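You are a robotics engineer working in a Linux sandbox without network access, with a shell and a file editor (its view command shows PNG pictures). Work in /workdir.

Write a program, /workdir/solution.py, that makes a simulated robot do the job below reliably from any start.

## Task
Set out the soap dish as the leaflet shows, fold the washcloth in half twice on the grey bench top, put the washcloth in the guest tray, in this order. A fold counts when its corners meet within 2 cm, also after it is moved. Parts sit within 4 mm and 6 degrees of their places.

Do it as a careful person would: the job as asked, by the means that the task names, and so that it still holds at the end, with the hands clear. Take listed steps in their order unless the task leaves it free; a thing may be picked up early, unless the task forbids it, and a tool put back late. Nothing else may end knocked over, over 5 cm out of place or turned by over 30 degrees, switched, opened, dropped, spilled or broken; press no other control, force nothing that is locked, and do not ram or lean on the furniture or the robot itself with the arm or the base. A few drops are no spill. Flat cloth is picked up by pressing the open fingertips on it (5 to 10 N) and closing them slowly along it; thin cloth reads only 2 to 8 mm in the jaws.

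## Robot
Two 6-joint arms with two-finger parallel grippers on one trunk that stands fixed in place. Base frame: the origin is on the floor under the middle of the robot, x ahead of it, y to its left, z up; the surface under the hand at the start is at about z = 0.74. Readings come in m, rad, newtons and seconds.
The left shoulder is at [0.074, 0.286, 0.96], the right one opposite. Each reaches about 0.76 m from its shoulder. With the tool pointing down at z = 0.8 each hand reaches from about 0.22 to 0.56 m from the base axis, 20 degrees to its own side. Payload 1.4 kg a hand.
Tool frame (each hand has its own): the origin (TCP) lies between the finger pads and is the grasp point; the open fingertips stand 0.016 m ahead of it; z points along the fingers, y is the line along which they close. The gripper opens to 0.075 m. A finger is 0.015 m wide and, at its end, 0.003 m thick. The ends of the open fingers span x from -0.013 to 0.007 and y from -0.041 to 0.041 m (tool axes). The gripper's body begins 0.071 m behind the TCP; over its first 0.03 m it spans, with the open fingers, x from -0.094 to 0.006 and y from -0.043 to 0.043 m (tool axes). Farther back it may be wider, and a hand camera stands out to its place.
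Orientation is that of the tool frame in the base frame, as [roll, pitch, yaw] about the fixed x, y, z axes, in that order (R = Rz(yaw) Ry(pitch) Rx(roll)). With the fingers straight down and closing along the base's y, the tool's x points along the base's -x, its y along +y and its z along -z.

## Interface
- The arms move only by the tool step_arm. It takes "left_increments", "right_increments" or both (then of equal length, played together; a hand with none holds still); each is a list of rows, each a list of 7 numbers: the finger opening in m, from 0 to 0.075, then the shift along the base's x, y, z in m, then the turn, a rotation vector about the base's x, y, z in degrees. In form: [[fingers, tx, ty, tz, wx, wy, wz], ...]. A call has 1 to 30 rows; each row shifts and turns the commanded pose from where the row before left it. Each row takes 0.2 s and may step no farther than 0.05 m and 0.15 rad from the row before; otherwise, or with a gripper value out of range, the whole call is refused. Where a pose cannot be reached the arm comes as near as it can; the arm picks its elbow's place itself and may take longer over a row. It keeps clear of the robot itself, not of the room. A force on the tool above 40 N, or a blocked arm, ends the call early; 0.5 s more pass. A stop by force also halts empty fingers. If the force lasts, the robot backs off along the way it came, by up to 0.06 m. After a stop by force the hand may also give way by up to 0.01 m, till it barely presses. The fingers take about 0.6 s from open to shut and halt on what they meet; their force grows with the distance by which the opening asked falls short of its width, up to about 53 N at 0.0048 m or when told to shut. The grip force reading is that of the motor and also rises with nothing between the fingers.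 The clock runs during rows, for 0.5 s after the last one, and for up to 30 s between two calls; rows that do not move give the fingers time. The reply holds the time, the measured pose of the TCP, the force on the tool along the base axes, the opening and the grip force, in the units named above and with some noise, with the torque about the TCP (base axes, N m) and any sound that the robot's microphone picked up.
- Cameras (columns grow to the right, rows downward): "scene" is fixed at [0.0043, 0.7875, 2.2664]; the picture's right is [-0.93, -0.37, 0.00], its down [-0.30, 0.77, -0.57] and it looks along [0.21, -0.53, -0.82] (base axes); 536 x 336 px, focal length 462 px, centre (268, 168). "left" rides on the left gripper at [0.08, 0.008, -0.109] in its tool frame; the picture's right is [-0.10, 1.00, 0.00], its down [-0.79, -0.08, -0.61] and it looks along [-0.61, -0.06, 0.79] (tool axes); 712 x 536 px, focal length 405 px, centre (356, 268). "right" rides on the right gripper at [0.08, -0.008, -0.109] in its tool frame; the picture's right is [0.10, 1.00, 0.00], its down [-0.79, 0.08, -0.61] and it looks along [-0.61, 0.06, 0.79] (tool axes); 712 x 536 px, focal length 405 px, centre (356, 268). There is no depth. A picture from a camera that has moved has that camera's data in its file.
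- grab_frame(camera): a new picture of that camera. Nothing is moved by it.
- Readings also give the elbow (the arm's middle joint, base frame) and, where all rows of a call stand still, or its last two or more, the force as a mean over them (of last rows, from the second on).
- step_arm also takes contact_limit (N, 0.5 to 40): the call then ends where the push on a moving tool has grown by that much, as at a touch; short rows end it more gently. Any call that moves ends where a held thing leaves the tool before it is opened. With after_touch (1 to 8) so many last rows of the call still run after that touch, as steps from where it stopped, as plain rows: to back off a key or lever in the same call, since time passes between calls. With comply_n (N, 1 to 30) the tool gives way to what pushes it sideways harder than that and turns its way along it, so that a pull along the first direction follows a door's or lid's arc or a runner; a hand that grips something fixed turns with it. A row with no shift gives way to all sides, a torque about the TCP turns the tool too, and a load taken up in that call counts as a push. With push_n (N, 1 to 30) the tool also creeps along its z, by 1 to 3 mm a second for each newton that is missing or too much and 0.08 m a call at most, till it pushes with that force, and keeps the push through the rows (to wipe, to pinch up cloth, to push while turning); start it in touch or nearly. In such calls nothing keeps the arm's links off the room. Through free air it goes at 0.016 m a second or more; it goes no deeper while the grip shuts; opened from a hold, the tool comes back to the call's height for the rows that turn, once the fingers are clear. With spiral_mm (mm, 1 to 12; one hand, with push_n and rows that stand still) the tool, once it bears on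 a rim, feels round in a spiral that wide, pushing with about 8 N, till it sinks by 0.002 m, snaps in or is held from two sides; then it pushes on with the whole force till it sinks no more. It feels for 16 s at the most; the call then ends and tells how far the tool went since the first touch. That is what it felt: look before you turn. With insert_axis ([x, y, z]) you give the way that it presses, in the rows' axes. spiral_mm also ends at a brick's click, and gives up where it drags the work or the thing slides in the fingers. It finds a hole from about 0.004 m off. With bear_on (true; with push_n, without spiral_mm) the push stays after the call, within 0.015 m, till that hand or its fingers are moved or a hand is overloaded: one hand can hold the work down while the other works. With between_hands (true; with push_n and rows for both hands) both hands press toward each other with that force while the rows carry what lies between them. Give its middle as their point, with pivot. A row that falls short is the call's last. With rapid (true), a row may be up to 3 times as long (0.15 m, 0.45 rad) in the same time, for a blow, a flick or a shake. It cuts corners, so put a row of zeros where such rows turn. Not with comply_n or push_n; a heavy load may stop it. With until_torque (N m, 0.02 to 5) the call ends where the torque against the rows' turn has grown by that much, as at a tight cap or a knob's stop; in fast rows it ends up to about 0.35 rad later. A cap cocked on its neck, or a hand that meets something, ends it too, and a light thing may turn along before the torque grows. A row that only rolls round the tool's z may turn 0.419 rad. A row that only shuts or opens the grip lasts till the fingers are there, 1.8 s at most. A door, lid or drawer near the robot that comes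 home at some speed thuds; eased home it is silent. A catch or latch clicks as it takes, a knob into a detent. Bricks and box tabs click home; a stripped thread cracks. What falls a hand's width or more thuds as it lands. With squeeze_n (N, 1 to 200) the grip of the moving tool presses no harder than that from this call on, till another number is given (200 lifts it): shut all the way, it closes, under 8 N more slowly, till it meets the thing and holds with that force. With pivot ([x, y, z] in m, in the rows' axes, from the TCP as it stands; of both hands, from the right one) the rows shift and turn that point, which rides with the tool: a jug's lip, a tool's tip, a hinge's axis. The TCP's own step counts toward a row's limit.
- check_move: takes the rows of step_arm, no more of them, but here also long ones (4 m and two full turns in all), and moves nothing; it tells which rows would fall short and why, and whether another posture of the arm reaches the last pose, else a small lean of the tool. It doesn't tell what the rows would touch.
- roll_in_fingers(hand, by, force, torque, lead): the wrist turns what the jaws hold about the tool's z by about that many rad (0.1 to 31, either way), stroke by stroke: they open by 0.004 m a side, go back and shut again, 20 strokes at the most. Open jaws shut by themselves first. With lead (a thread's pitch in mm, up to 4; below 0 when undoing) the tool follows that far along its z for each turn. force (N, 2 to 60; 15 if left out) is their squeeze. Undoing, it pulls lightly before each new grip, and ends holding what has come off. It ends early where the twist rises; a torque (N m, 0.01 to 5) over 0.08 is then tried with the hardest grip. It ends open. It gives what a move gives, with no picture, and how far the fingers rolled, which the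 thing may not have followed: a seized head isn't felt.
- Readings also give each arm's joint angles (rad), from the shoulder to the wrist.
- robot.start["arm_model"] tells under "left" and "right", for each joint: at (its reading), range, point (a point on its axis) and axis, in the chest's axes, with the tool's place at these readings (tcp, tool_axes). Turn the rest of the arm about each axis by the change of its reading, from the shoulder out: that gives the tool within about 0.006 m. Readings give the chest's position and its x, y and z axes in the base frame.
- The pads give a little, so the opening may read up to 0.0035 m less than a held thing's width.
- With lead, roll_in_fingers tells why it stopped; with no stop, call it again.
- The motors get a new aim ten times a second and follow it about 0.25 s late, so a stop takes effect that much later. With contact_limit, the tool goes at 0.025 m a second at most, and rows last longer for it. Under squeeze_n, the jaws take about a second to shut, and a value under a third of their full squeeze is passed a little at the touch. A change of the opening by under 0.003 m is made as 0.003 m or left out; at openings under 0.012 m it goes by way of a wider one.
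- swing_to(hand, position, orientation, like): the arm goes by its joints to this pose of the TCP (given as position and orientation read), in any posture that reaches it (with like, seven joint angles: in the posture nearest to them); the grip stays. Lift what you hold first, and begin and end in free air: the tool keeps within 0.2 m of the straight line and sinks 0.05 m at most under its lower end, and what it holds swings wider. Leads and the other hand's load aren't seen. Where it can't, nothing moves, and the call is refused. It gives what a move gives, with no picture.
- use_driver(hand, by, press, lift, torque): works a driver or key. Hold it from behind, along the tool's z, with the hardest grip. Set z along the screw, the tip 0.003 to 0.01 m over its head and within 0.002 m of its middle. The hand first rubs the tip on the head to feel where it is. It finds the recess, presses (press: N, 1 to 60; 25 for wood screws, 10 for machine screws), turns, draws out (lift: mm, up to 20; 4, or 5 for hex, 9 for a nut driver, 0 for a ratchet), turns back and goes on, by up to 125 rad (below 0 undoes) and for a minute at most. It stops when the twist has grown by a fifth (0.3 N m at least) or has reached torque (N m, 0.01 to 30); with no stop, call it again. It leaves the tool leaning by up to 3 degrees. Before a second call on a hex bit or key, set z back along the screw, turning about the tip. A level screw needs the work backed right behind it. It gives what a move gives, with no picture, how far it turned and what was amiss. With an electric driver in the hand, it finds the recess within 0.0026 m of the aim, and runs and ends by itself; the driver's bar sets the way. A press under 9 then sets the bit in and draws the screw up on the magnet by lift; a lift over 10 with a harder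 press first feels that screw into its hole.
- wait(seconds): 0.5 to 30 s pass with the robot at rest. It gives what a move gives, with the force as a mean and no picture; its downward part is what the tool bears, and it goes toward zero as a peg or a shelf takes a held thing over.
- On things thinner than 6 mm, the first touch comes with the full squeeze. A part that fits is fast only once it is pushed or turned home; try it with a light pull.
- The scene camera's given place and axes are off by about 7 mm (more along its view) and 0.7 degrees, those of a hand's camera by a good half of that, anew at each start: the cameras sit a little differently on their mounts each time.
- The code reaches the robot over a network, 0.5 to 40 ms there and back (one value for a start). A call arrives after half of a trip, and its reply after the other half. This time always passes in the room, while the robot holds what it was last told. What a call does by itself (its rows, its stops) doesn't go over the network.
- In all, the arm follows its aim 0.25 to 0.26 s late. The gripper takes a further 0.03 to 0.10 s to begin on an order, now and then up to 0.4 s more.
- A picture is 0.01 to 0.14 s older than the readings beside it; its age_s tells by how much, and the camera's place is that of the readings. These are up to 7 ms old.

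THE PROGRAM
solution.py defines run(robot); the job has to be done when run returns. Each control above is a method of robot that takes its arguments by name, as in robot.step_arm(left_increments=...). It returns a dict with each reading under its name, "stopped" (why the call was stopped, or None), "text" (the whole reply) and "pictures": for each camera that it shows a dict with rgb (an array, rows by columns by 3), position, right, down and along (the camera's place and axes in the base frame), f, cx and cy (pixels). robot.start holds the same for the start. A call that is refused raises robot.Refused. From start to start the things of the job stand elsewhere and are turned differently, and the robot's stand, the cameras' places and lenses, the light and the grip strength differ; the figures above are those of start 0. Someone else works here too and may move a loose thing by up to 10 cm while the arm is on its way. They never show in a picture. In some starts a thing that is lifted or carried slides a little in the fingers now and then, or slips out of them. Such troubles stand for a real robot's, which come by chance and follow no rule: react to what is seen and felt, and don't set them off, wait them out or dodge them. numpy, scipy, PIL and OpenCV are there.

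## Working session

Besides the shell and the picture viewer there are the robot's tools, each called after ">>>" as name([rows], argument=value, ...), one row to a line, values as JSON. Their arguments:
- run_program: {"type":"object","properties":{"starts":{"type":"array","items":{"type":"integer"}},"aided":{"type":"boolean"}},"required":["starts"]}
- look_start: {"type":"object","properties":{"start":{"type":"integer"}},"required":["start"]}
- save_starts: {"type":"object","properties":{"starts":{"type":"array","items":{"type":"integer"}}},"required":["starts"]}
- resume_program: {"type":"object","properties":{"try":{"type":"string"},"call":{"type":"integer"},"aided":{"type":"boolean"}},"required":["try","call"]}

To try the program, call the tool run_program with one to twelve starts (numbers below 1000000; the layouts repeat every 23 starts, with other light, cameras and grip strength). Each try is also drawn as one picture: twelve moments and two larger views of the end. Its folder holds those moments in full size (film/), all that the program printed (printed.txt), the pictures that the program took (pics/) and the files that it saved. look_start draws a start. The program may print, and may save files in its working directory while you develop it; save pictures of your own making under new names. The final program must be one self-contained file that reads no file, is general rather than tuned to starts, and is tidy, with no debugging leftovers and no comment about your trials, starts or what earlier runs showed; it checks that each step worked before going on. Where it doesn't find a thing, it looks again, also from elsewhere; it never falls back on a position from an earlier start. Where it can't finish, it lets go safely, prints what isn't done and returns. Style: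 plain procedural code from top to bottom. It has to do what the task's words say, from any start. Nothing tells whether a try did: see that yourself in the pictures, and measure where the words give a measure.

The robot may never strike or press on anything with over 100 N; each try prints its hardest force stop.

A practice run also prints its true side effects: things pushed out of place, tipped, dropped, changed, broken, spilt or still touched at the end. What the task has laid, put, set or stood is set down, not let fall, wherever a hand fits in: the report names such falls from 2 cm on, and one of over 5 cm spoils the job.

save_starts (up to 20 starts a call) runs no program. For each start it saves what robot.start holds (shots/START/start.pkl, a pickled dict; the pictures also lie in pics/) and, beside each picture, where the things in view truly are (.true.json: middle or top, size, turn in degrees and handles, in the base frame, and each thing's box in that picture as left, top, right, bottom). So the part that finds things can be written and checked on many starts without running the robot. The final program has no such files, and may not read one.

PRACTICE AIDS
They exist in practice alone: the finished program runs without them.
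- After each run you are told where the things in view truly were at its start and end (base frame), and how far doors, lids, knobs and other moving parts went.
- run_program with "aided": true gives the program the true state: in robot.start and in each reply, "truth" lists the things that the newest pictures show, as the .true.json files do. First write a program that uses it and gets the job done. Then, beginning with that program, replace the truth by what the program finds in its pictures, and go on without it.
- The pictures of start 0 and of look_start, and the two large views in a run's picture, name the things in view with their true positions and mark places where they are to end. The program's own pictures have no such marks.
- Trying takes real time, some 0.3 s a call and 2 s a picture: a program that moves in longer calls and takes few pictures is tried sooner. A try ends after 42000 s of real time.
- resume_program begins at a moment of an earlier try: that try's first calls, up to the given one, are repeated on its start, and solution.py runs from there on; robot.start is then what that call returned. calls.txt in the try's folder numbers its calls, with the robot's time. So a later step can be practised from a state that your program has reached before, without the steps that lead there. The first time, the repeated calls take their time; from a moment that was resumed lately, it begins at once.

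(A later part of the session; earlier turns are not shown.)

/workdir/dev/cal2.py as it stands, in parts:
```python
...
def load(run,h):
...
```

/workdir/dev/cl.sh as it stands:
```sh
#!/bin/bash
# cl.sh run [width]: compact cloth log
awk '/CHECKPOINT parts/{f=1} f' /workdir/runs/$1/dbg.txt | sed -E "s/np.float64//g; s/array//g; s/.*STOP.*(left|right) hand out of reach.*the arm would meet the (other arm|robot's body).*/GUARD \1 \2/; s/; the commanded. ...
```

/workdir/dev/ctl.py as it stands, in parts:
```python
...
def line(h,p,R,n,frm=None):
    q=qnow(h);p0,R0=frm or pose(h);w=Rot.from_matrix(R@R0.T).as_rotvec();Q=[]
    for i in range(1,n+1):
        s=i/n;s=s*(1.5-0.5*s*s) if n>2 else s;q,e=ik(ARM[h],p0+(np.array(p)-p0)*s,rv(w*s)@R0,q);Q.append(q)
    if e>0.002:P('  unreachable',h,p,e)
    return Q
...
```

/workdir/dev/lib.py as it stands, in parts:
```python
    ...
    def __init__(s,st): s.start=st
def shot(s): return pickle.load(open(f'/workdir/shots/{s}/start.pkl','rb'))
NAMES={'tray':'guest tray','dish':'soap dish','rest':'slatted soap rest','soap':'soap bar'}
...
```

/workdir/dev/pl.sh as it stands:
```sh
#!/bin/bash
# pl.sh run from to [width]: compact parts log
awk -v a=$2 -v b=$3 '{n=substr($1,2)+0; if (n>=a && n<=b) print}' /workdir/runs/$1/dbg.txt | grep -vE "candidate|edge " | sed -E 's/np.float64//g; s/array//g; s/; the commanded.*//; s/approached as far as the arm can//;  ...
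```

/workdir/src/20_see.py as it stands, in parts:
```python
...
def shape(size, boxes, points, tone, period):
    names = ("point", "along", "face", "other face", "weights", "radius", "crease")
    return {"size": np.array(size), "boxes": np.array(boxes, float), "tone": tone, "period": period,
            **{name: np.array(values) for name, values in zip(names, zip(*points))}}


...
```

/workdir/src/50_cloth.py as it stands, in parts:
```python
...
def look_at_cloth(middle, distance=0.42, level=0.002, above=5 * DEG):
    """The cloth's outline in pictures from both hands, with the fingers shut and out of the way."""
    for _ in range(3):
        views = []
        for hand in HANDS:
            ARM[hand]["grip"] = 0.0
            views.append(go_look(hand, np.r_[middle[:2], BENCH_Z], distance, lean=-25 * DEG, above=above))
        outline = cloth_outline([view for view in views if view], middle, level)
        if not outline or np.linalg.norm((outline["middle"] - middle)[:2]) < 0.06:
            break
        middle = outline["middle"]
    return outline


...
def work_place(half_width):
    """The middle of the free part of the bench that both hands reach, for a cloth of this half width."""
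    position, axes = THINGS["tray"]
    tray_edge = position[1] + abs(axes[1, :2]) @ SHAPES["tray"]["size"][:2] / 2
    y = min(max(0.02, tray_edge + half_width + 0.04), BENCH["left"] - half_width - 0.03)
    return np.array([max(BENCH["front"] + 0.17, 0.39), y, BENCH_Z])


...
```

View /workdir/view/m.png

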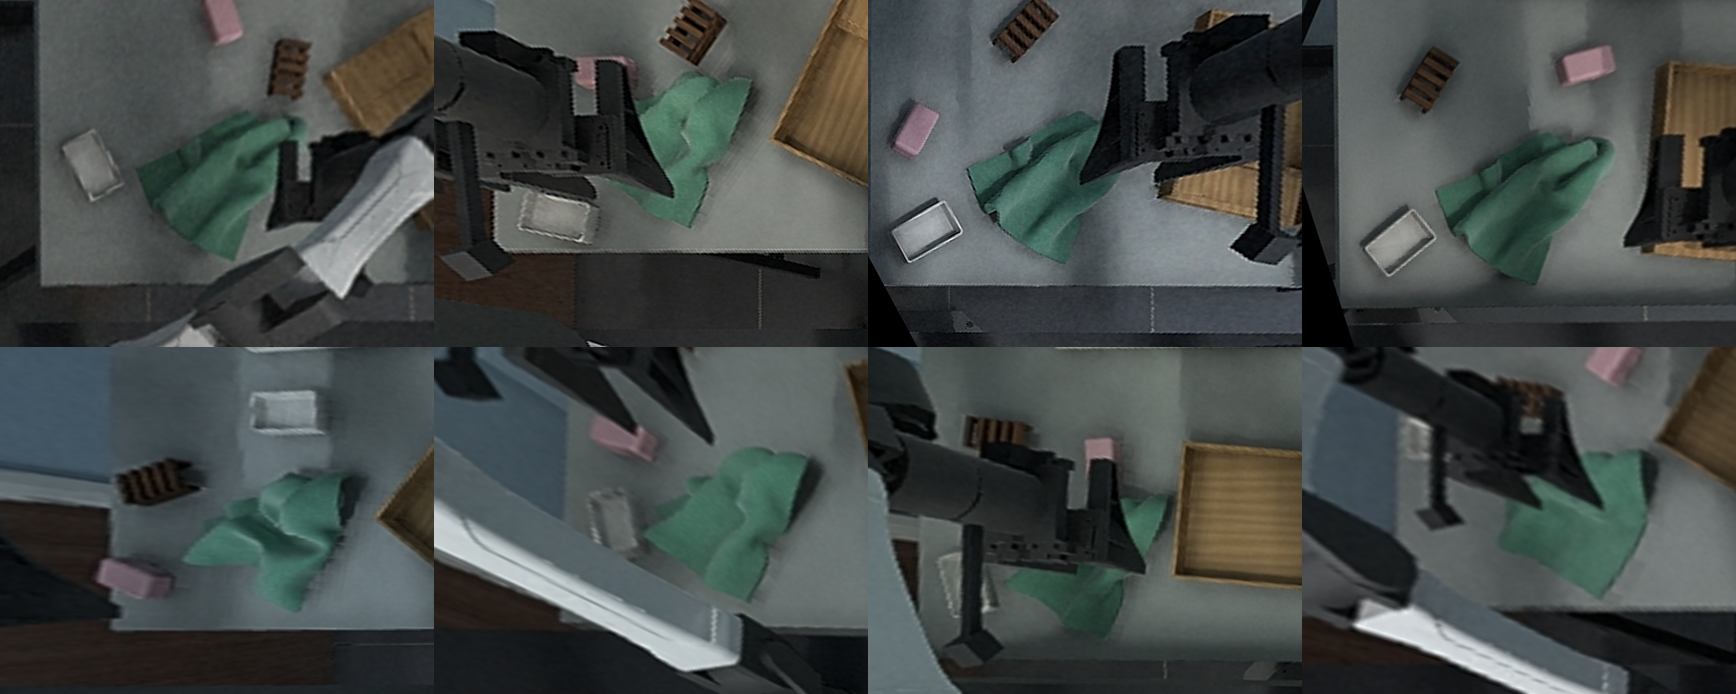

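```bash
cd /workdir && python3 - <<'E'
import json,numpy as np
for s in range(23):
    T=json.load(open(f'shots/{s}/pics/000_scene.true.json'))['things']
    c=[t for t in T if t['name']=='washcloth'][0]; C=np.array(c['own_corners'])*1000
    b=[t for t in T if 'bench' in t['name']]
    b=b[0] if b else None
    tr=[t for t in T if t['name']=='guest tray' and 'centre' in t][0]
    ya=np.radians(tr['yaw']); edge=tr['centre'][1]+abs(np.sin(ya))*0.103+abs(np.cos(ya))*0.142
    bc=b.get('centre') or b.get('top')
    print(s,[list(map(int,x[:2])) for x in C],'front %.0f left %.0f trayedge %.0f'%((bc[0]-0.34)*1000,(bc[1]+0.75)*1000,edge*1000))
E
```

```text
0 [[441, 12], [488, -87], [267, 5], [412, 153]] front 245 left 300 trayedge -133
1 [[491, -38], [538, -137], [317, -45], [462, 103]] front 295 left 250 trayedge -260
2 [[491, 12], [538, -87], [317, 5], [462, 153]] front 295 left 300 trayedge -125
3 [[491, 12], [538, -87], [317, 5], [462, 153]] front 295 left 300 trayedge -151
4 [[406, 42], [469, -50], [249, 60], [407, 176]] front 245 left 350 trayedge -162
5 [[441, 112], [488, 13], [267, 105], [412, 254]] front 245 left 400 trayedge -39
6 [[475, 25], [539, -63], [318, 22], [462, 163]] front 295 left 350 trayedge -118
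7 [[391, 62], [438, -37], [217, 55], [362, 204]] front 195 left 350 trayedge -107
8 [[391, 12], [438, -87], [217, 5], [362, 154]] front 195 left 300 trayedge -186
9 [[491, 112], [538, 13], [317, 105], [462, 253]] front 295 left 400 trayedge -10
10 [[491, 12], [538, -87], [317, 5], [462, 153]] front 295 left 300 trayedge -183
11 [[491, -38], [538, -137], [317, -45], [462, 103]] front 295 left 250 trayedge -191
12 [[395, 41], [452, -54], [238, 47], [404, 175]] front 195 left 350 trayedge -65
13 [[412, -41], [473, -129], [262, -39], [401, 100]] front 245 left 250 trayedge -182
14 [[461, -1], [522, -101], [325, 9], [470, 132]] front 295 left 300 trayedge -135
15 [[441, -38], [488, -137], [267, -45], [412, 103]] front 245 left 250 trayedge -198
16 [[391, 62], [438, -37], [217, 55], [362, 204]] front 195 left 350 trayedge -58
17 [[478, -70], [556, -155], [337, -70], [469, 77]] front 295 left 250 trayedge -265
18 [[453, -5], [516, -96], [292, -23], [467, 127]] front 295 left 300 trayedge -122
19 [[441, 62], [488, -37], [267, 55], [412, 203]] front 245 left 350 trayedge -141
20 [[371, -18], [431, -115], [242, -6], [361, 119]] front 195 left 300 trayedge -140
21 [[406, 38], [474, -45], [260, 45], [411, 185]] front 245 left 350 trayedge -69
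22 [[441, 112], [488, 13], [267, 105], [412, 253]] front 245 left 400 trayedge -80
```

```bash
cd /workdir && for s in 13 16 2 ; do echo "== $s"; dev/cl.sh 018_start$s 170 | grep -vE "^\[[0-9]+\] (fits|pairs|over|hanging|stretched|STOP)" | head -32; done
```

```text
== 13
[309] CHECKPOINT parts call 309 cpu 36.237
[318] CLOTH heap [[412, -41, 3], [473, -129, 3], [262, -39, 3], [401, 100, 4]] d03 141 d12 229 d01 107 d23 197 d02 150 d13 240 open 0.370 top 0.056 w [0.0, 0.0] t 471.200
[318] corners [([0.395, 0.103], -122, 0.3), ([0.343, 0.09], -41, 2.7), ([0.255, -0.036], 8, 1.1)]
[322] corner left { ([0.395, 0.103, 0.74 ]),  (-2.121),  (0.293)} [{ ([0.397, 0.101, 0.74 ]),  (-2.129),  (0.320)}]
      3 GUARD right other arm
[327] corner right { ([0.254, -0.036, 0.74 ]),  (0.145),  (1.083)} [{ ([0.258, -0.037, 0.74 ]),  (0.246),  (0.612)}]
      6 GUARD right other arm
      2 GUARD right other arm
[336] pressed l: along -2.5 across -2.9 z 4.7 tilt -0.72 yaw -0.1 w 30.1 | r: along -44.5 across 1.7 z 80.6 tilt -2.57 yaw -7.7 w 30.1 | 
[337] closed l: along -1.6 across -2.0 z 4.6 tilt -0.72 yaw -0.1 w 4.7 | r: along -45.1 across 1.5 z 79.7 tilt -2.80 yaw -7.7 w 0.0 | 
      4 GUARD right other arm
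[343] corner right { ([0.254, -0.036, 0.74 ]),  (0.145),  (1.083)} [{ ([0.255, -0.044, 0.74 ]),  (0.408),  (1.214)}]
      6 GUARD right other arm
      2 GUARD right other arm
[351] pressed r: along -20.4 across -1.2 z 93.0 tilt -2.05 yaw -16.1 w 30.1 | 
[352] closed r: along -20.3 across -1.1 z 93.2 tilt -2.05 yaw -16.1 w 0.0 | 
      4 GUARD right other arm
[358] corner right { ([0.254, -0.036, 0.74 ]),  (0.145),  (1.083)} [{ ([0.255, -0.044, 0.74 ]),  (0.408),  (1.267)}]
      6 GUARD right other arm
      2 GUARD right other arm
[366] pressed r: along -19.5 across -0.5 z 93.9 tilt -1.97 yaw -16.1 w 30.1 | 
[367] closed r: along -19.6 across -0.5 z 94.1 tilt -1.97 yaw -16.1 w 0.0 | 
GUARD right other arm
[378] BOX flat (0.390 -0.019 0.740 | -28.6) size [204. 167.] stray 23 gaps [3. 19. 23. 20.] corners [[259, -38], [468, -158], [472, -7], [362, 126]]
[379] CLOTH flat [[412, -41, 3], [473, -129, 3], [258, -48, 3], [394, 110, 7]] d03 152 d12 230 d01 107 d23 209 d02 154 d13 252 open 0.400 top 0.056 w [0.0, 0.0] t 549.700
[379] corners [([0.253, -0.043], 21, 1.0), ([0.466, -0.139], 132, 6.7), ([0.389, 0.114], -119, 0.0), ([0.328, 0.093], -37, 2.7)]
[383] corner left { ([0.388, 0.113, 0.74 ]),  (-2.068),  (0.002)} [{ ([0.390, 0.109, 0.74 ]),  (-2.044),  (0.263)}]
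      3 GUARD right other arm
[388] corner right { ([0.253, -0.042, 0.74 ]),  (0.367),  (0.981)} [{ ([0.254, -0.046, 0.74 ]),  (0.506),  (1.062)}]
      5 GUARD right other arm
GUARD right other arm
[397] pressed l: along 0.6 across 0.9 z 4.4 tilt 0.09 yaw 0.1 w 30.1 | r: along -2.1 across -5.5 z 3.1 tilt -0.40 yaw -0.1 w 29.9 | 
== 16
[555] CHECKPOINT parts call 555 cpu 62.603
[572] CLOTH heap [[391, 62, 3], [438, -37, 3], [217, 55, 6], [362, 204, 4]] d03 145 d12 239 d01 110 d23 208 d02 174 d13 253 open 0.430 top 0.054 w [0.0, 0.0] t 861.500
[572] corners [([0.421, -0.05], 133, 4.6), ([0.353, 0.2], -115, 0.3), ([0.205, 0.055], 24, 0.2)]
[576] corner left { ([0.352, 0.199, 0.74 ]),  (-2.015),  (0.342)} [{ ([0.357, 0.197, 0.74 ]),  (-2.037),  (0.337)}]
[579] corner right { ([0.204, 0.055, 0.74 ]),  (0.412),  (0.239)} [{ ([0.205, 0.054, 0.74 ]),  (0.388),  (0.091)}]
GUARD right robot's body
[584] pressed l: along 0.3 across -0.1 z 4.6 tilt 0.12 yaw 0.1 w 30.0 | r: along 0.1 across -0.8 z 5.4 tilt 0.23 yaw 0.1 w 30.0 | 
[585] closed l: along -2.4 across 0.5 z 4.3 tilt -0.97 yaw 0.3 w 6.3 | r: along -0.0 across -1.0 z 5.1 tilt 0.23 yaw 0.1 w 3.4 | 
[590] CLOTH hanging [[548, 77, 3], [527, -20, 74], [537, 1, 275], [549, -30, 61]] d03 122 d12 202 d01 122 d23 217 d02 283 d13 27 open 0.140 top 0.304 w [0.0, 0.003] t 909
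[593] CLOTH draped [[439, 63, 3], [513, -60, 3], [270, -4, 8], [512, -43, 18]] d03 130 d12 249 d01 144 d23 245 d02 182 d13 23 open 0.330 top 0.039 w [0.0, 0.003] t 917.60
[593] draped l: along 2.1 across 1.4 z 1.1 tilt 0.14 yaw 0.4 w 0.0 | r: along 1.4 across 0.9 z 2.2 tilt 0.97 yaw 0.3 w 3.2 | 
[611] BOX flat (0.422 0.001 0.740 | -25.9) size [240. 136.] stray 12 gaps [15. 2. 20. 5.] corners [[237, -23], [511, -72], [570, 43], [369, 56]]
[612] CLOTH flat [[439, 63, 3], [513, -60, 3], [261, -20, 15], [513, -43, 16]] d03 130 d12 255 d01 144 d23 253 d02 197 d13 21 open 0.350 top 0.037 w [0.0, 0.0] t 963.000
[612] corners [([0.567, 0.01], 167, 0.2), ([0.251, -0.016], 7, 2.5)]
[620] corners [([0.56, 0.023], 189, 0.1), ([0.252, -0.014], 5, 3.3)]
[644] corners [([0.249, -0.015], 7, 2.6)]
== 2
[308] CHECKPOINT parts call 308 cpu 34.141
[318] CLOTH heap [[491, 12, 3], [538, -90, 3], [317, 5, 6], [462, 153, 4]] d03 144 d12 241 d01 112 d23 207 d02 174 d13 255 open 0.440 top 0.052 w [0.0, 0.0] t 535.400
[318] corners [([0.328, 0.004], 23, 0.0), ([0.569, -0.048], 158, 10.0), ([0.472, 0.149], -116, 0.6)]
[322] corner left { ([0.471, 0.148, 0.74 ]),  (-2.029),  (0.553)} [{ ([0.474 , 0.146, 0.74 ]),  (-2.012),  (0.637)}]
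      3 GUARD right other arm
[327] corner right { ([0.328, 0.004, 0.74 ]),  (0.401),  (0.031)} [{ ([0.329, 0.001, 0.74 ]),  (0.412),  (0.092)}]
      2 GUARD right other arm
GUARD left other arm
[336] pressed l: along -0.4 across 0.5 z 7.1 tilt 0.15 yaw -0.2 w 30.0 | r: along 2.6 across 0.9 z 4.6 tilt 0.62 yaw -0.1 w 30.0 | 
[338] pressed l: along -0.1 across 0.2 z 6.7 tilt 0.20 yaw -0.1 w 29.4 | r: along 5.8 across 0.5 z 4.6 tilt 1.19 yaw -0.1 w 30.2 | 
[339] closed l: along -0.4 across 0.1 z 6.5 tilt 0.03 yaw -0.0 w 7.0 | r: along 6.5 across 0.7 z 4.4 tilt 1.42 yaw -0.0 w 4.2 | 
[344] CLOTH hanging [[578, 173, 16], [521, -63, 47], [588, -59, 275], [580, 165, 261]] d03 245 d12 238 d01 245 d23 225 d02 348 d13 318 open 0.190 top 0.288 w [0.003, 0.00
[347] CLOTH draped [[527, 193, 5], [486, -68, 3], [320, -64, 10], [310, 166, 3]] d03 219 d12 166 d01 264 d23 230 d02 330 d13 293 open 0.830 top 0.024 w [0.003, 0.003] t 5
[347] draped l: along -6.4 across 3.3 z 3.3 tilt -1.87 yaw -0.0 w 3.9 | r: along 8.6 across 2.5 z 2.1 tilt 2.44 yaw -0.1 w 3.9 | 
[357] BOX flat (0.442 0.051 0.740 | -0.8) size [236. 272.] stray 8 gaps [7. 4. 2. 1.] corners [[326, -85], [551, -85], [570, 187], [323, 187]]
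[358] CLOTH flat [[528, 193, 6], [486, -68, 3], [313, -76, 3], [311, 188, 4]] d03 217 d12 173 d01 264 d23 264 d02 344 d13 310 open 0.850 top 0.023 w [0.0, 0.0] t 614.500
[358] corners [([0.322, -0.076], 37, 0.1), ([0.552, -0.08], 139, 0.7), ([0.568, 0.187], 222, 0.0), ([0.322, 0.187], -45, 0.0)]
[362] corner left { ([0.322, 0.187 , 0.74 ]),  (-0.785),  (0.002)} [{ ([0.324, 0.185, 0.74 ]),  (-0.742),  (0.020)}]
[365] corner right { ([0.322, -0.076, 0.74 ]),  (0.642),  (0.075)} [{ ([0.323, -0.079, 0.74 ]),  (0.661),  (0.106)}]
[372] pressed l: along -0.3 across 0.1 z 5.0 tilt 0.12 yaw -0.0 w 30.0 | r: along 0.6 across -0.4 z 4.0 tilt -0.05 yaw 0.2 w 30.0 | 
[373] closed l: along -3.1 across 1.1 z 4.8 tilt -0.45 yaw -0.1 w 5.6 | r: along 5.5 across -0.0 z 3.3 tilt 1.33 yaw 0.1 w 5.3 | 
[378] CLOTH hanging [[598, 193, 18], [511, -59, 40], [583, -62, 270], [578, 161, 262]] d03 247 d12 241 d01 268 d23 223 d02 359 d13 320 open 0.170 top 0.281 w [0.002, 0.00
[381] CLOTH draped [[583, 192, 3], [469, -38, 3], [319, -65, 12], [311, 167, 6]] d03 273 d12 153 d01 257 d23 232 d02 369 d13 259 open 0.880 top 0.021 w [0.002, 0.002] t 6
[381] draped l: along -5.9 across 4.1 z 4.4 tilt -1.92 yaw -0.3 w 2.5 | r: along 8.4 across 3.7 z 4.8 tilt 2.43 yaw 0.3 w 2.5 | 
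[391] BOX flat (0.449 0.051 0.740 | -1.3) size [257. 271.] stray 18 gaps [20. 5. 18. 1.] corners [[321, -103], [544, -63], [611, 186], [322, 185]]
[392] CLOTH flat [[583, 192, 3], [468, -38, 3], [311, -81, 3], [309, 187, 5]] d03 274 d12 163 d01 257 d23 268 d02 385 d13 276 open 0.900 top 0.020 w [0.0, 0.0] t 687.100
[392] corners [([0.32, -0.081], 40, 0.2), ([0.532, -0.083], 128, 3.9), ([0.593, 0.186], 225, 0.3), ([0.321, 0.186], -47, 0.0)]
[396] corner left { ([0.321, 0.186, 0.74 ]),  (-0.812),  (0.000)} [{ ([0.323, 0.184, 0.74 ]),  (-0.748),  (0.014)}]
[399] corner right { ([0.320, -0.080, 0.74 ]),  (0.698),  (0.210)} [{ ([0.321, -0.083, 0.74 ]),  (0.720),  (0.261)}]
[404] pressed l: along -0.3 across 0.3 z 5.1 tilt 0.01 yaw -0.1 w 30.0 | r: along 2.1 across 0.4 z 3.7 tilt 0.26 yaw 0.3 w 30.0 | 
[406] pressed l: along -1.4 across 1.0 z 5.3 tilt -0.27 yaw -0.1 w 30.2 | r: along 5.0 across 1.1 z 3.9 tilt 1.13 yaw 0.0 w 29.4 | 
[407] closed l: along -5.1 across 2.2 z 5.0 tilt -1.11 yaw -0.3 w 5.3 | r: along 11.8 across 1.9 z 4.4 tilt 2.83 yaw 0.1 w 5.0 | 
```

```bash
cd /workdir && python3 - <<'E'
import json,numpy as np
for s in range(23):
    T=json.load(open(f'shots/{s}/pics/000_scene.true.json'))['things']
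    if s==0: print([t['name'] for t in T])
    b=[t for t in T if 'bench' in t['name']][0]; bc=b.get('centre') or b.get('top')
    print(s,'front %.0f left %.0f'%((bc[0]-0.34)*1000,(bc[1]+0.75)*1000),[(t['name'][:8],[int(x*1000) for x in (t.get('centre') or t.get('top'))[:2]],[int(x*1000) for x in t['size']],round(t['yaw'])) for t in T if 'leaf' in t['name']])
E
```

```text
['guest tray', 'soap dish', 'slatted soap rest', 'soap bar', 'washcloth', 'grey bench top', 'guest tray', 'long peg', 'long peg', 'long peg', 'long peg block']
0 front 245 left 300 []
1 front 295 left 250 []
2 front 295 left 300 []
3 front 295 left 300 []
4 front 245 left 350 []
5 front 245 left 400 []
6 front 295 left 350 []
7 front 195 left 350 []
8 front 195 left 300 [('guest tr', [689, -219], [420, 193, 265], -95)]
9 front 295 left 400 []
10 front 295 left 300 []
11 front 295 left 250 []
12 front 195 left 350 [('guest tr', [740, 9], [420, 193, 265], -86)]
13 front 245 left 250 []
14 front 295 left 300 []
15 front 245 left 250 []
16 front 195 left 350 []
17 front 295 left 250 []
18 front 295 left 300 []
19 front 245 left 350 []
20 front 195 left 300 []
21 front 245 left 350 []
22 front 245 left 400 []
```

```bash
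cd /workdir && python3 - <<'E'
import cv2,numpy as np,pickle
ims=[]
for s in (7,8,12,16,20,0,13,21):
    st=pickle.load(open(f'shots/{s}/start.pkl','rb'))
    p=st['pictures']['scene']; 
    R=np.array([p['right'],p['down'],p['along']]).T; o=np.array(p['position'])
    xs=np.arange(0.9,0.14,-0.0022); ys=np.arange(0.42,-0.5,-0.0022)
    G=np.stack(np.meshgrid(xs,ys,indexing='ij'),-1); P=np.dstack([G,np.full(G.shape[:2],0.74)])
    l=(P-o)@R; u=(l[...,:2]/l[...,2:]*p['f']+[p['cx'],p['cy']]).astype(np.float32)
    im=cv2.remap(np.asarray(p['rgb'])[...,::-1].copy(),u[...,0],u[...,1],cv2.INTER_CUBIC)
    for x in (0.55,0.6,0.65): cv2.line(im,(0,int((0.9-x)/0.0022)),(im.shape[1],int((0.9-x)/0.0022)),(0,0,255),1)
    cv2.putText(im,str(s),(5,20),0,0.7,(0,255,255),2); ims.append(im)
cv2.imwrite('view/m.png',np.vstack([np.hstack(ims[:4]),np.hstack(ims[4:])]))
E
```

```text
(no output)
```

View /workdir/view/m.png

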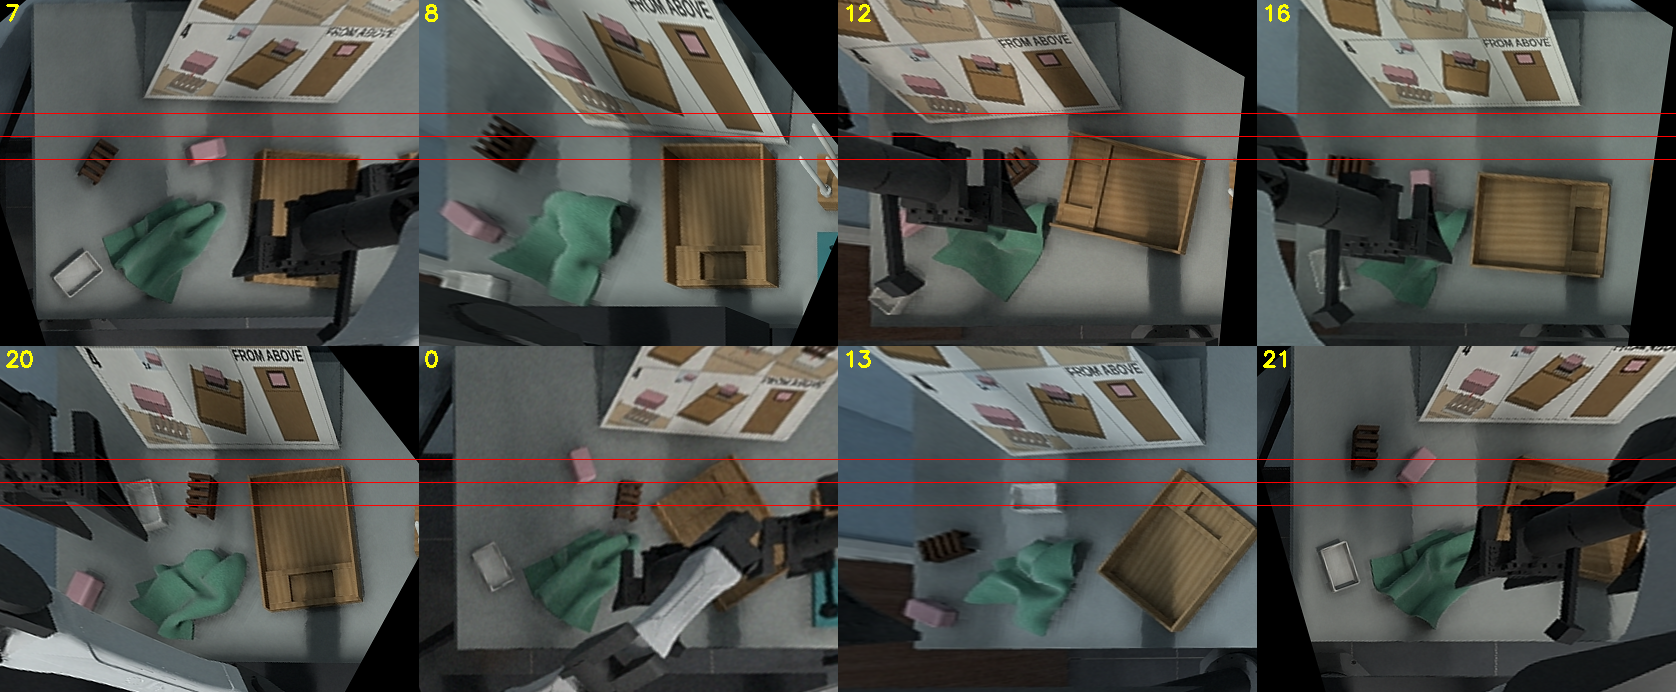

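```bash
cd /workdir && grep -n CHECKPOINT runs/018_start{7,2,16,9,18,5}/dbg.txt | sed -E 's/ cpu.*//; s/runs.//; s/.dbg.txt:[0-9]+:\[[0-9]+\] CHECKPOINT//' | tr '\n' ';'; echo; dev/pl.sh 018_start7 0 400 150 | awk '/CHECKPOINT survey/{f=1} f' | grep -vE "held|fits|take dish|tray in view" | head -70
```

```text
018_start7 survey call 92;018_start7 dish call 345;018_start7 rest call 517;018_start7 soap call 546;018_start7 parts call 549;018_start2 survey call 85;018_start2 dish call 138;018_start2 rest call 253;018_start2 soap call 305;018_start2 parts call 308;018_start16 survey call 83;018_start16 dish call 147;018_start16 rest call 213;018_start16 soap call 552;018_start16 parts call 555;018_start9 survey call 82;018_start9 dish call 150;018_start9 rest call 235;018_start9 soap call 416;018_start9 parts call 419;018_start9 flat call 464;018_start9 half call 517;018_start9 quarter call 557;018_start18 survey call 85;018_start18 dish call 235;018_start18 rest call 385;018_start18 soap call 774;018_start18 parts call 777;018_start18 flat call 822;018_start18 half call 875;018_start18 quarter call 918;018_start5 survey call 84;018_start5 dish call 243;018_start5 rest call 309;018_start5 soap call 380;018_start5 parts call 383;
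[92] CHECKPOINT survey call 92 cpu 20.5229
[92] plan dish [(inf, 'right', -20, None), (4.0, 'left', 5, '(0.2 -0.0 0.7 | 120.0)'), (inf, 'right', -20, '(0.2 -0.0 0.7 | 0.0)')]
[104] grip at [0.6 -0.4 0.0] 0.0011
[105] width 0.0573
[117] plan dish [(inf, 'right', -20, None), (4.0, 'left', 5, '(0.2 -0.0 0.7 | 120.0)'), (inf, 'right', -20, '(0.2 -0.0 0.7 | 0.0)')]
[128] grip at [0.1 -0.1 0.4] 0.0008
[129] width 0.0573
[137] set on bench -0.0010
[139] plan dish [(0.3, 'right', 5, None)]
[152] grip at [0.3 -0.3 0.1] 0.0008
[153] width 0.0573
[159] lies dish [-1.1 -0.8 43.9] [-0.8 -2.8 0.0] TRUE [4.3 -0.2 41. ] yaw 0.0 tilt 1
[164] lies dish [-0.8 -0.6 23.4] [0.8 2.2 -0.2] TRUE [4.4 -1.2 19. ] yaw -1.0 tilt 3
[164] corner [1. 1. 0.] 0.1 [-4.1 -3.9 20.1]
[169] lies dish [-4.1 -5.4 20.0] [-8.3 5.0 -0.3] TRUE [0.6 -3.6 10. ] yaw -1.0 tilt 11
[173] lies dish [-4.2 -5.7 10.4] [-8.0 5.0 -0.1] TRUE [0.6 -3.6 0. ] yaw 0.0 tilt 10
[173] low corner [42.9 22.5 2.2]
[176] lies dish [-3.9 -4.9 10.1] [-7.7 4.5 -0.2] TRUE [1.6 -3.5 0. ] yaw -1.0 tilt 10
[176] pushed True
[184] seated dish 2 [0.7 0.5 0.6 0.5 0.6 0.8] [-0.3 -2.0 4.2 ] [-8.2 -0.0 0.0 ] TRUE [0.3 -0.6 0. ] yaw 0.0 tilt 8
[184] plan dish [(0.3, 'right', 5, None)]
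[200] grip at [-3.6 -1.4 -0.1 ] 0.0040
[201] width 0.0588
[208] lies dish [-4.4 1.6 43.4] [-0.3 -0.3 -0.6 ] TRUE [-4.9 2. 40. ] yaw -1.0 tilt 8
[213] lies dish [3.2 0.5 24.2 ] [-0.0 -0.4 -0.0] TRUE [-0.7 0.3 22. ] yaw 0.0 tilt 8
[213] corner [1. 1. 0.] 0.1 [-4.1 -3.9 20.1]
[217] lies dish [-6.5 -3.0 19.9] [-9.2 4.5 2.5] TRUE [-6.5 -2.2 11. ] yaw 0.0 tilt 17
[220] lies dish [-5.8 -2.7 19.7] [-9.7 3.9 0.2] TRUE [-5.6 -2.1 11. ] yaw -3.0 tilt 17
[223] lies dish [-3.7 -6.2 20.9] [-10.6 3.5 -2.2] TRUE [-3.4 -3.9 11. ] yaw -3.0 tilt 17
[226] lies dish [-3.0 -5.2 19.9] [-10.6 3.4 2.1] TRUE [-2.4 -3.8 11. ] yaw -1.0 tilt 17
[229] lies dish [-3.9 -4.4 22.1] [-11.1 3.6 -1.5 ] TRUE [-3.6 -1.9 11. ] yaw -3.0 tilt 17
[236] lies dish [-6.1 -3.5 11.0] [-12.3 4.9 -1.6] TRUE [-4.6 -1. 0. ] yaw -3.0 tilt 15
[236] low corner [41.7 22.9 0.8]
[239] lies dish [-6.7 -3.6 11.0] [-13.0 4.9 -1.6] TRUE [-4.6 -1. 0. ] yaw -3.0 tilt 15
[239] pushed True
[247] seated dish 2 [0.3 0.7 0.4 0.5 0.3 0.6] [-6.7 -2.5 7.8 ] [0.4 0.1 -1.3 ] TRUE [-5.6 -2.1 8. ] yaw -2.0 tilt 0
[247] plan dish [(0.3, 'right', 5, None)]
[257] grip at [-0.6 -0.0 -0.6] 0.0009
[258] width 0.0573
[264] lies dish [-3.8 1.7 42.3] [0.2 0.0 -0.5] TRUE [-3.9 2. 42. ] yaw -1.0 tilt 1
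[268] lies dish [0.7 0.0 23.6] [-0.0 -0.7 0.0] TRUE [1.2 0.5 23. ] yaw 0.0 tilt 1
[268] corner [1. 1. 0.] 0.1 [-4.1 -3.9 20.1]
[274] lies dish [-2.2 -4.1 18.3 ] [-8.0 4.1 -0.0 ] TRUE [-1.5 -2.8 11. ] yaw -1.0 tilt 9
[277] lies dish [-2.4 -4.1 18.3] [-8.1 4.3 -0.1 ] TRUE [-1.5 -2.8 11. ] yaw -1.0 tilt 9
[281] lies dish [-4.5 -3.2 18.3] [-7.6 4.6 0.4] TRUE [-3.6 -1.9 10. ] yaw 0.0 tilt 9
[289] lies dish [-5.4 -3.2 8.4 ] [-7.5 4.7 0.5] TRUE [-3.6 -1.9 1. ] yaw 0.0 tilt 9
[289] low corner [41.5 25.6 0.6]
[292] lies dish [-4.8 -2.0 8.1] [-7.1 4.5 0.4] TRUE [-2.7 -0.9 1. ] yaw 0.0 tilt 9
[292] pushed True
[300] seated dish 2 [0.7 0.7 0.4 0.6 0.4 0.5] [-5.2 -3.9 5.0] [-1.5 -0.3 0.6] TRUE [-3.6 -1.9 8. ] yaw 0.0 tilt 0
[300] plan dish [(0.3, 'right', 5, None)]
[309] grip at [-0.0 0.6 -0.1] 0.0008
[310] width 0.0573
[316] lies dish [-2.6 -0.7 43.8] [0.1 -0.7 -0.1] TRUE [-2.7 0.1 43. ] yaw 0.0 tilt 0
[321] lies dish [0.8 -0.1 25.0] [0.3 -2.1 0.5] TRUE [1.2 0.5 23. ] yaw 0.0 tilt 1
[321] corner [1. 1. 0.] 0.1 [-4.1 -3.9 20.1]
[326] lies dish [-3.4 -5.1 19.5] [-8.4 5.3 -0.5] TRUE [-2.4 -3.8 10. ] yaw -1.0 tilt 11
[333] lies dish [-4.6 -3.5 9.0] [-7.8 6.1 -0.3] TRUE [-2.6 -1.8 0. ] yaw -1.0 tilt 10
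[333] low corner [42.5 24.5 0.0]
[336] lies dish [-3.9 -2.5 8.7] [-7.4 5.4 -0.7] TRUE [-1.7 -0.8 0. ] yaw -1.0 tilt 10
[336] pushed True
[344] seated dish 2 [0.4 0.7 0.4 0.5 0.5 0.6] [-3.8 -1.9 8.3] [-0.2 0.1 -0.5] TRUE [-2.6 -1.8 8. ] yaw -1.0 tilt 0
[345] CHECKPOINT dish call 345 cpu 40.3595
[345] plan rest [(inf, 'right', -20, None), (4.2, 'left', 10, '(0.2 -0.0 0.7 | 120.0)'), (inf, 'right', -20, '(0.2 -0.0 0.7 | 0.0)')]
[349] take rest (0.5 0.2 0.7 | 146.9) hand (0.5 0.2 0.7 | 146.9)
[353] take rest (0.5 0.2 0.7 | 147.0) hand (0.5 0.2 0.7 | 147.2)
[354] grip at [0.6 0.8 0.8] 0.0014
[355] width 0.0465
[362] set on bench -0.0011
[364] plan rest [(0.3, 'right', 5, None)]
```

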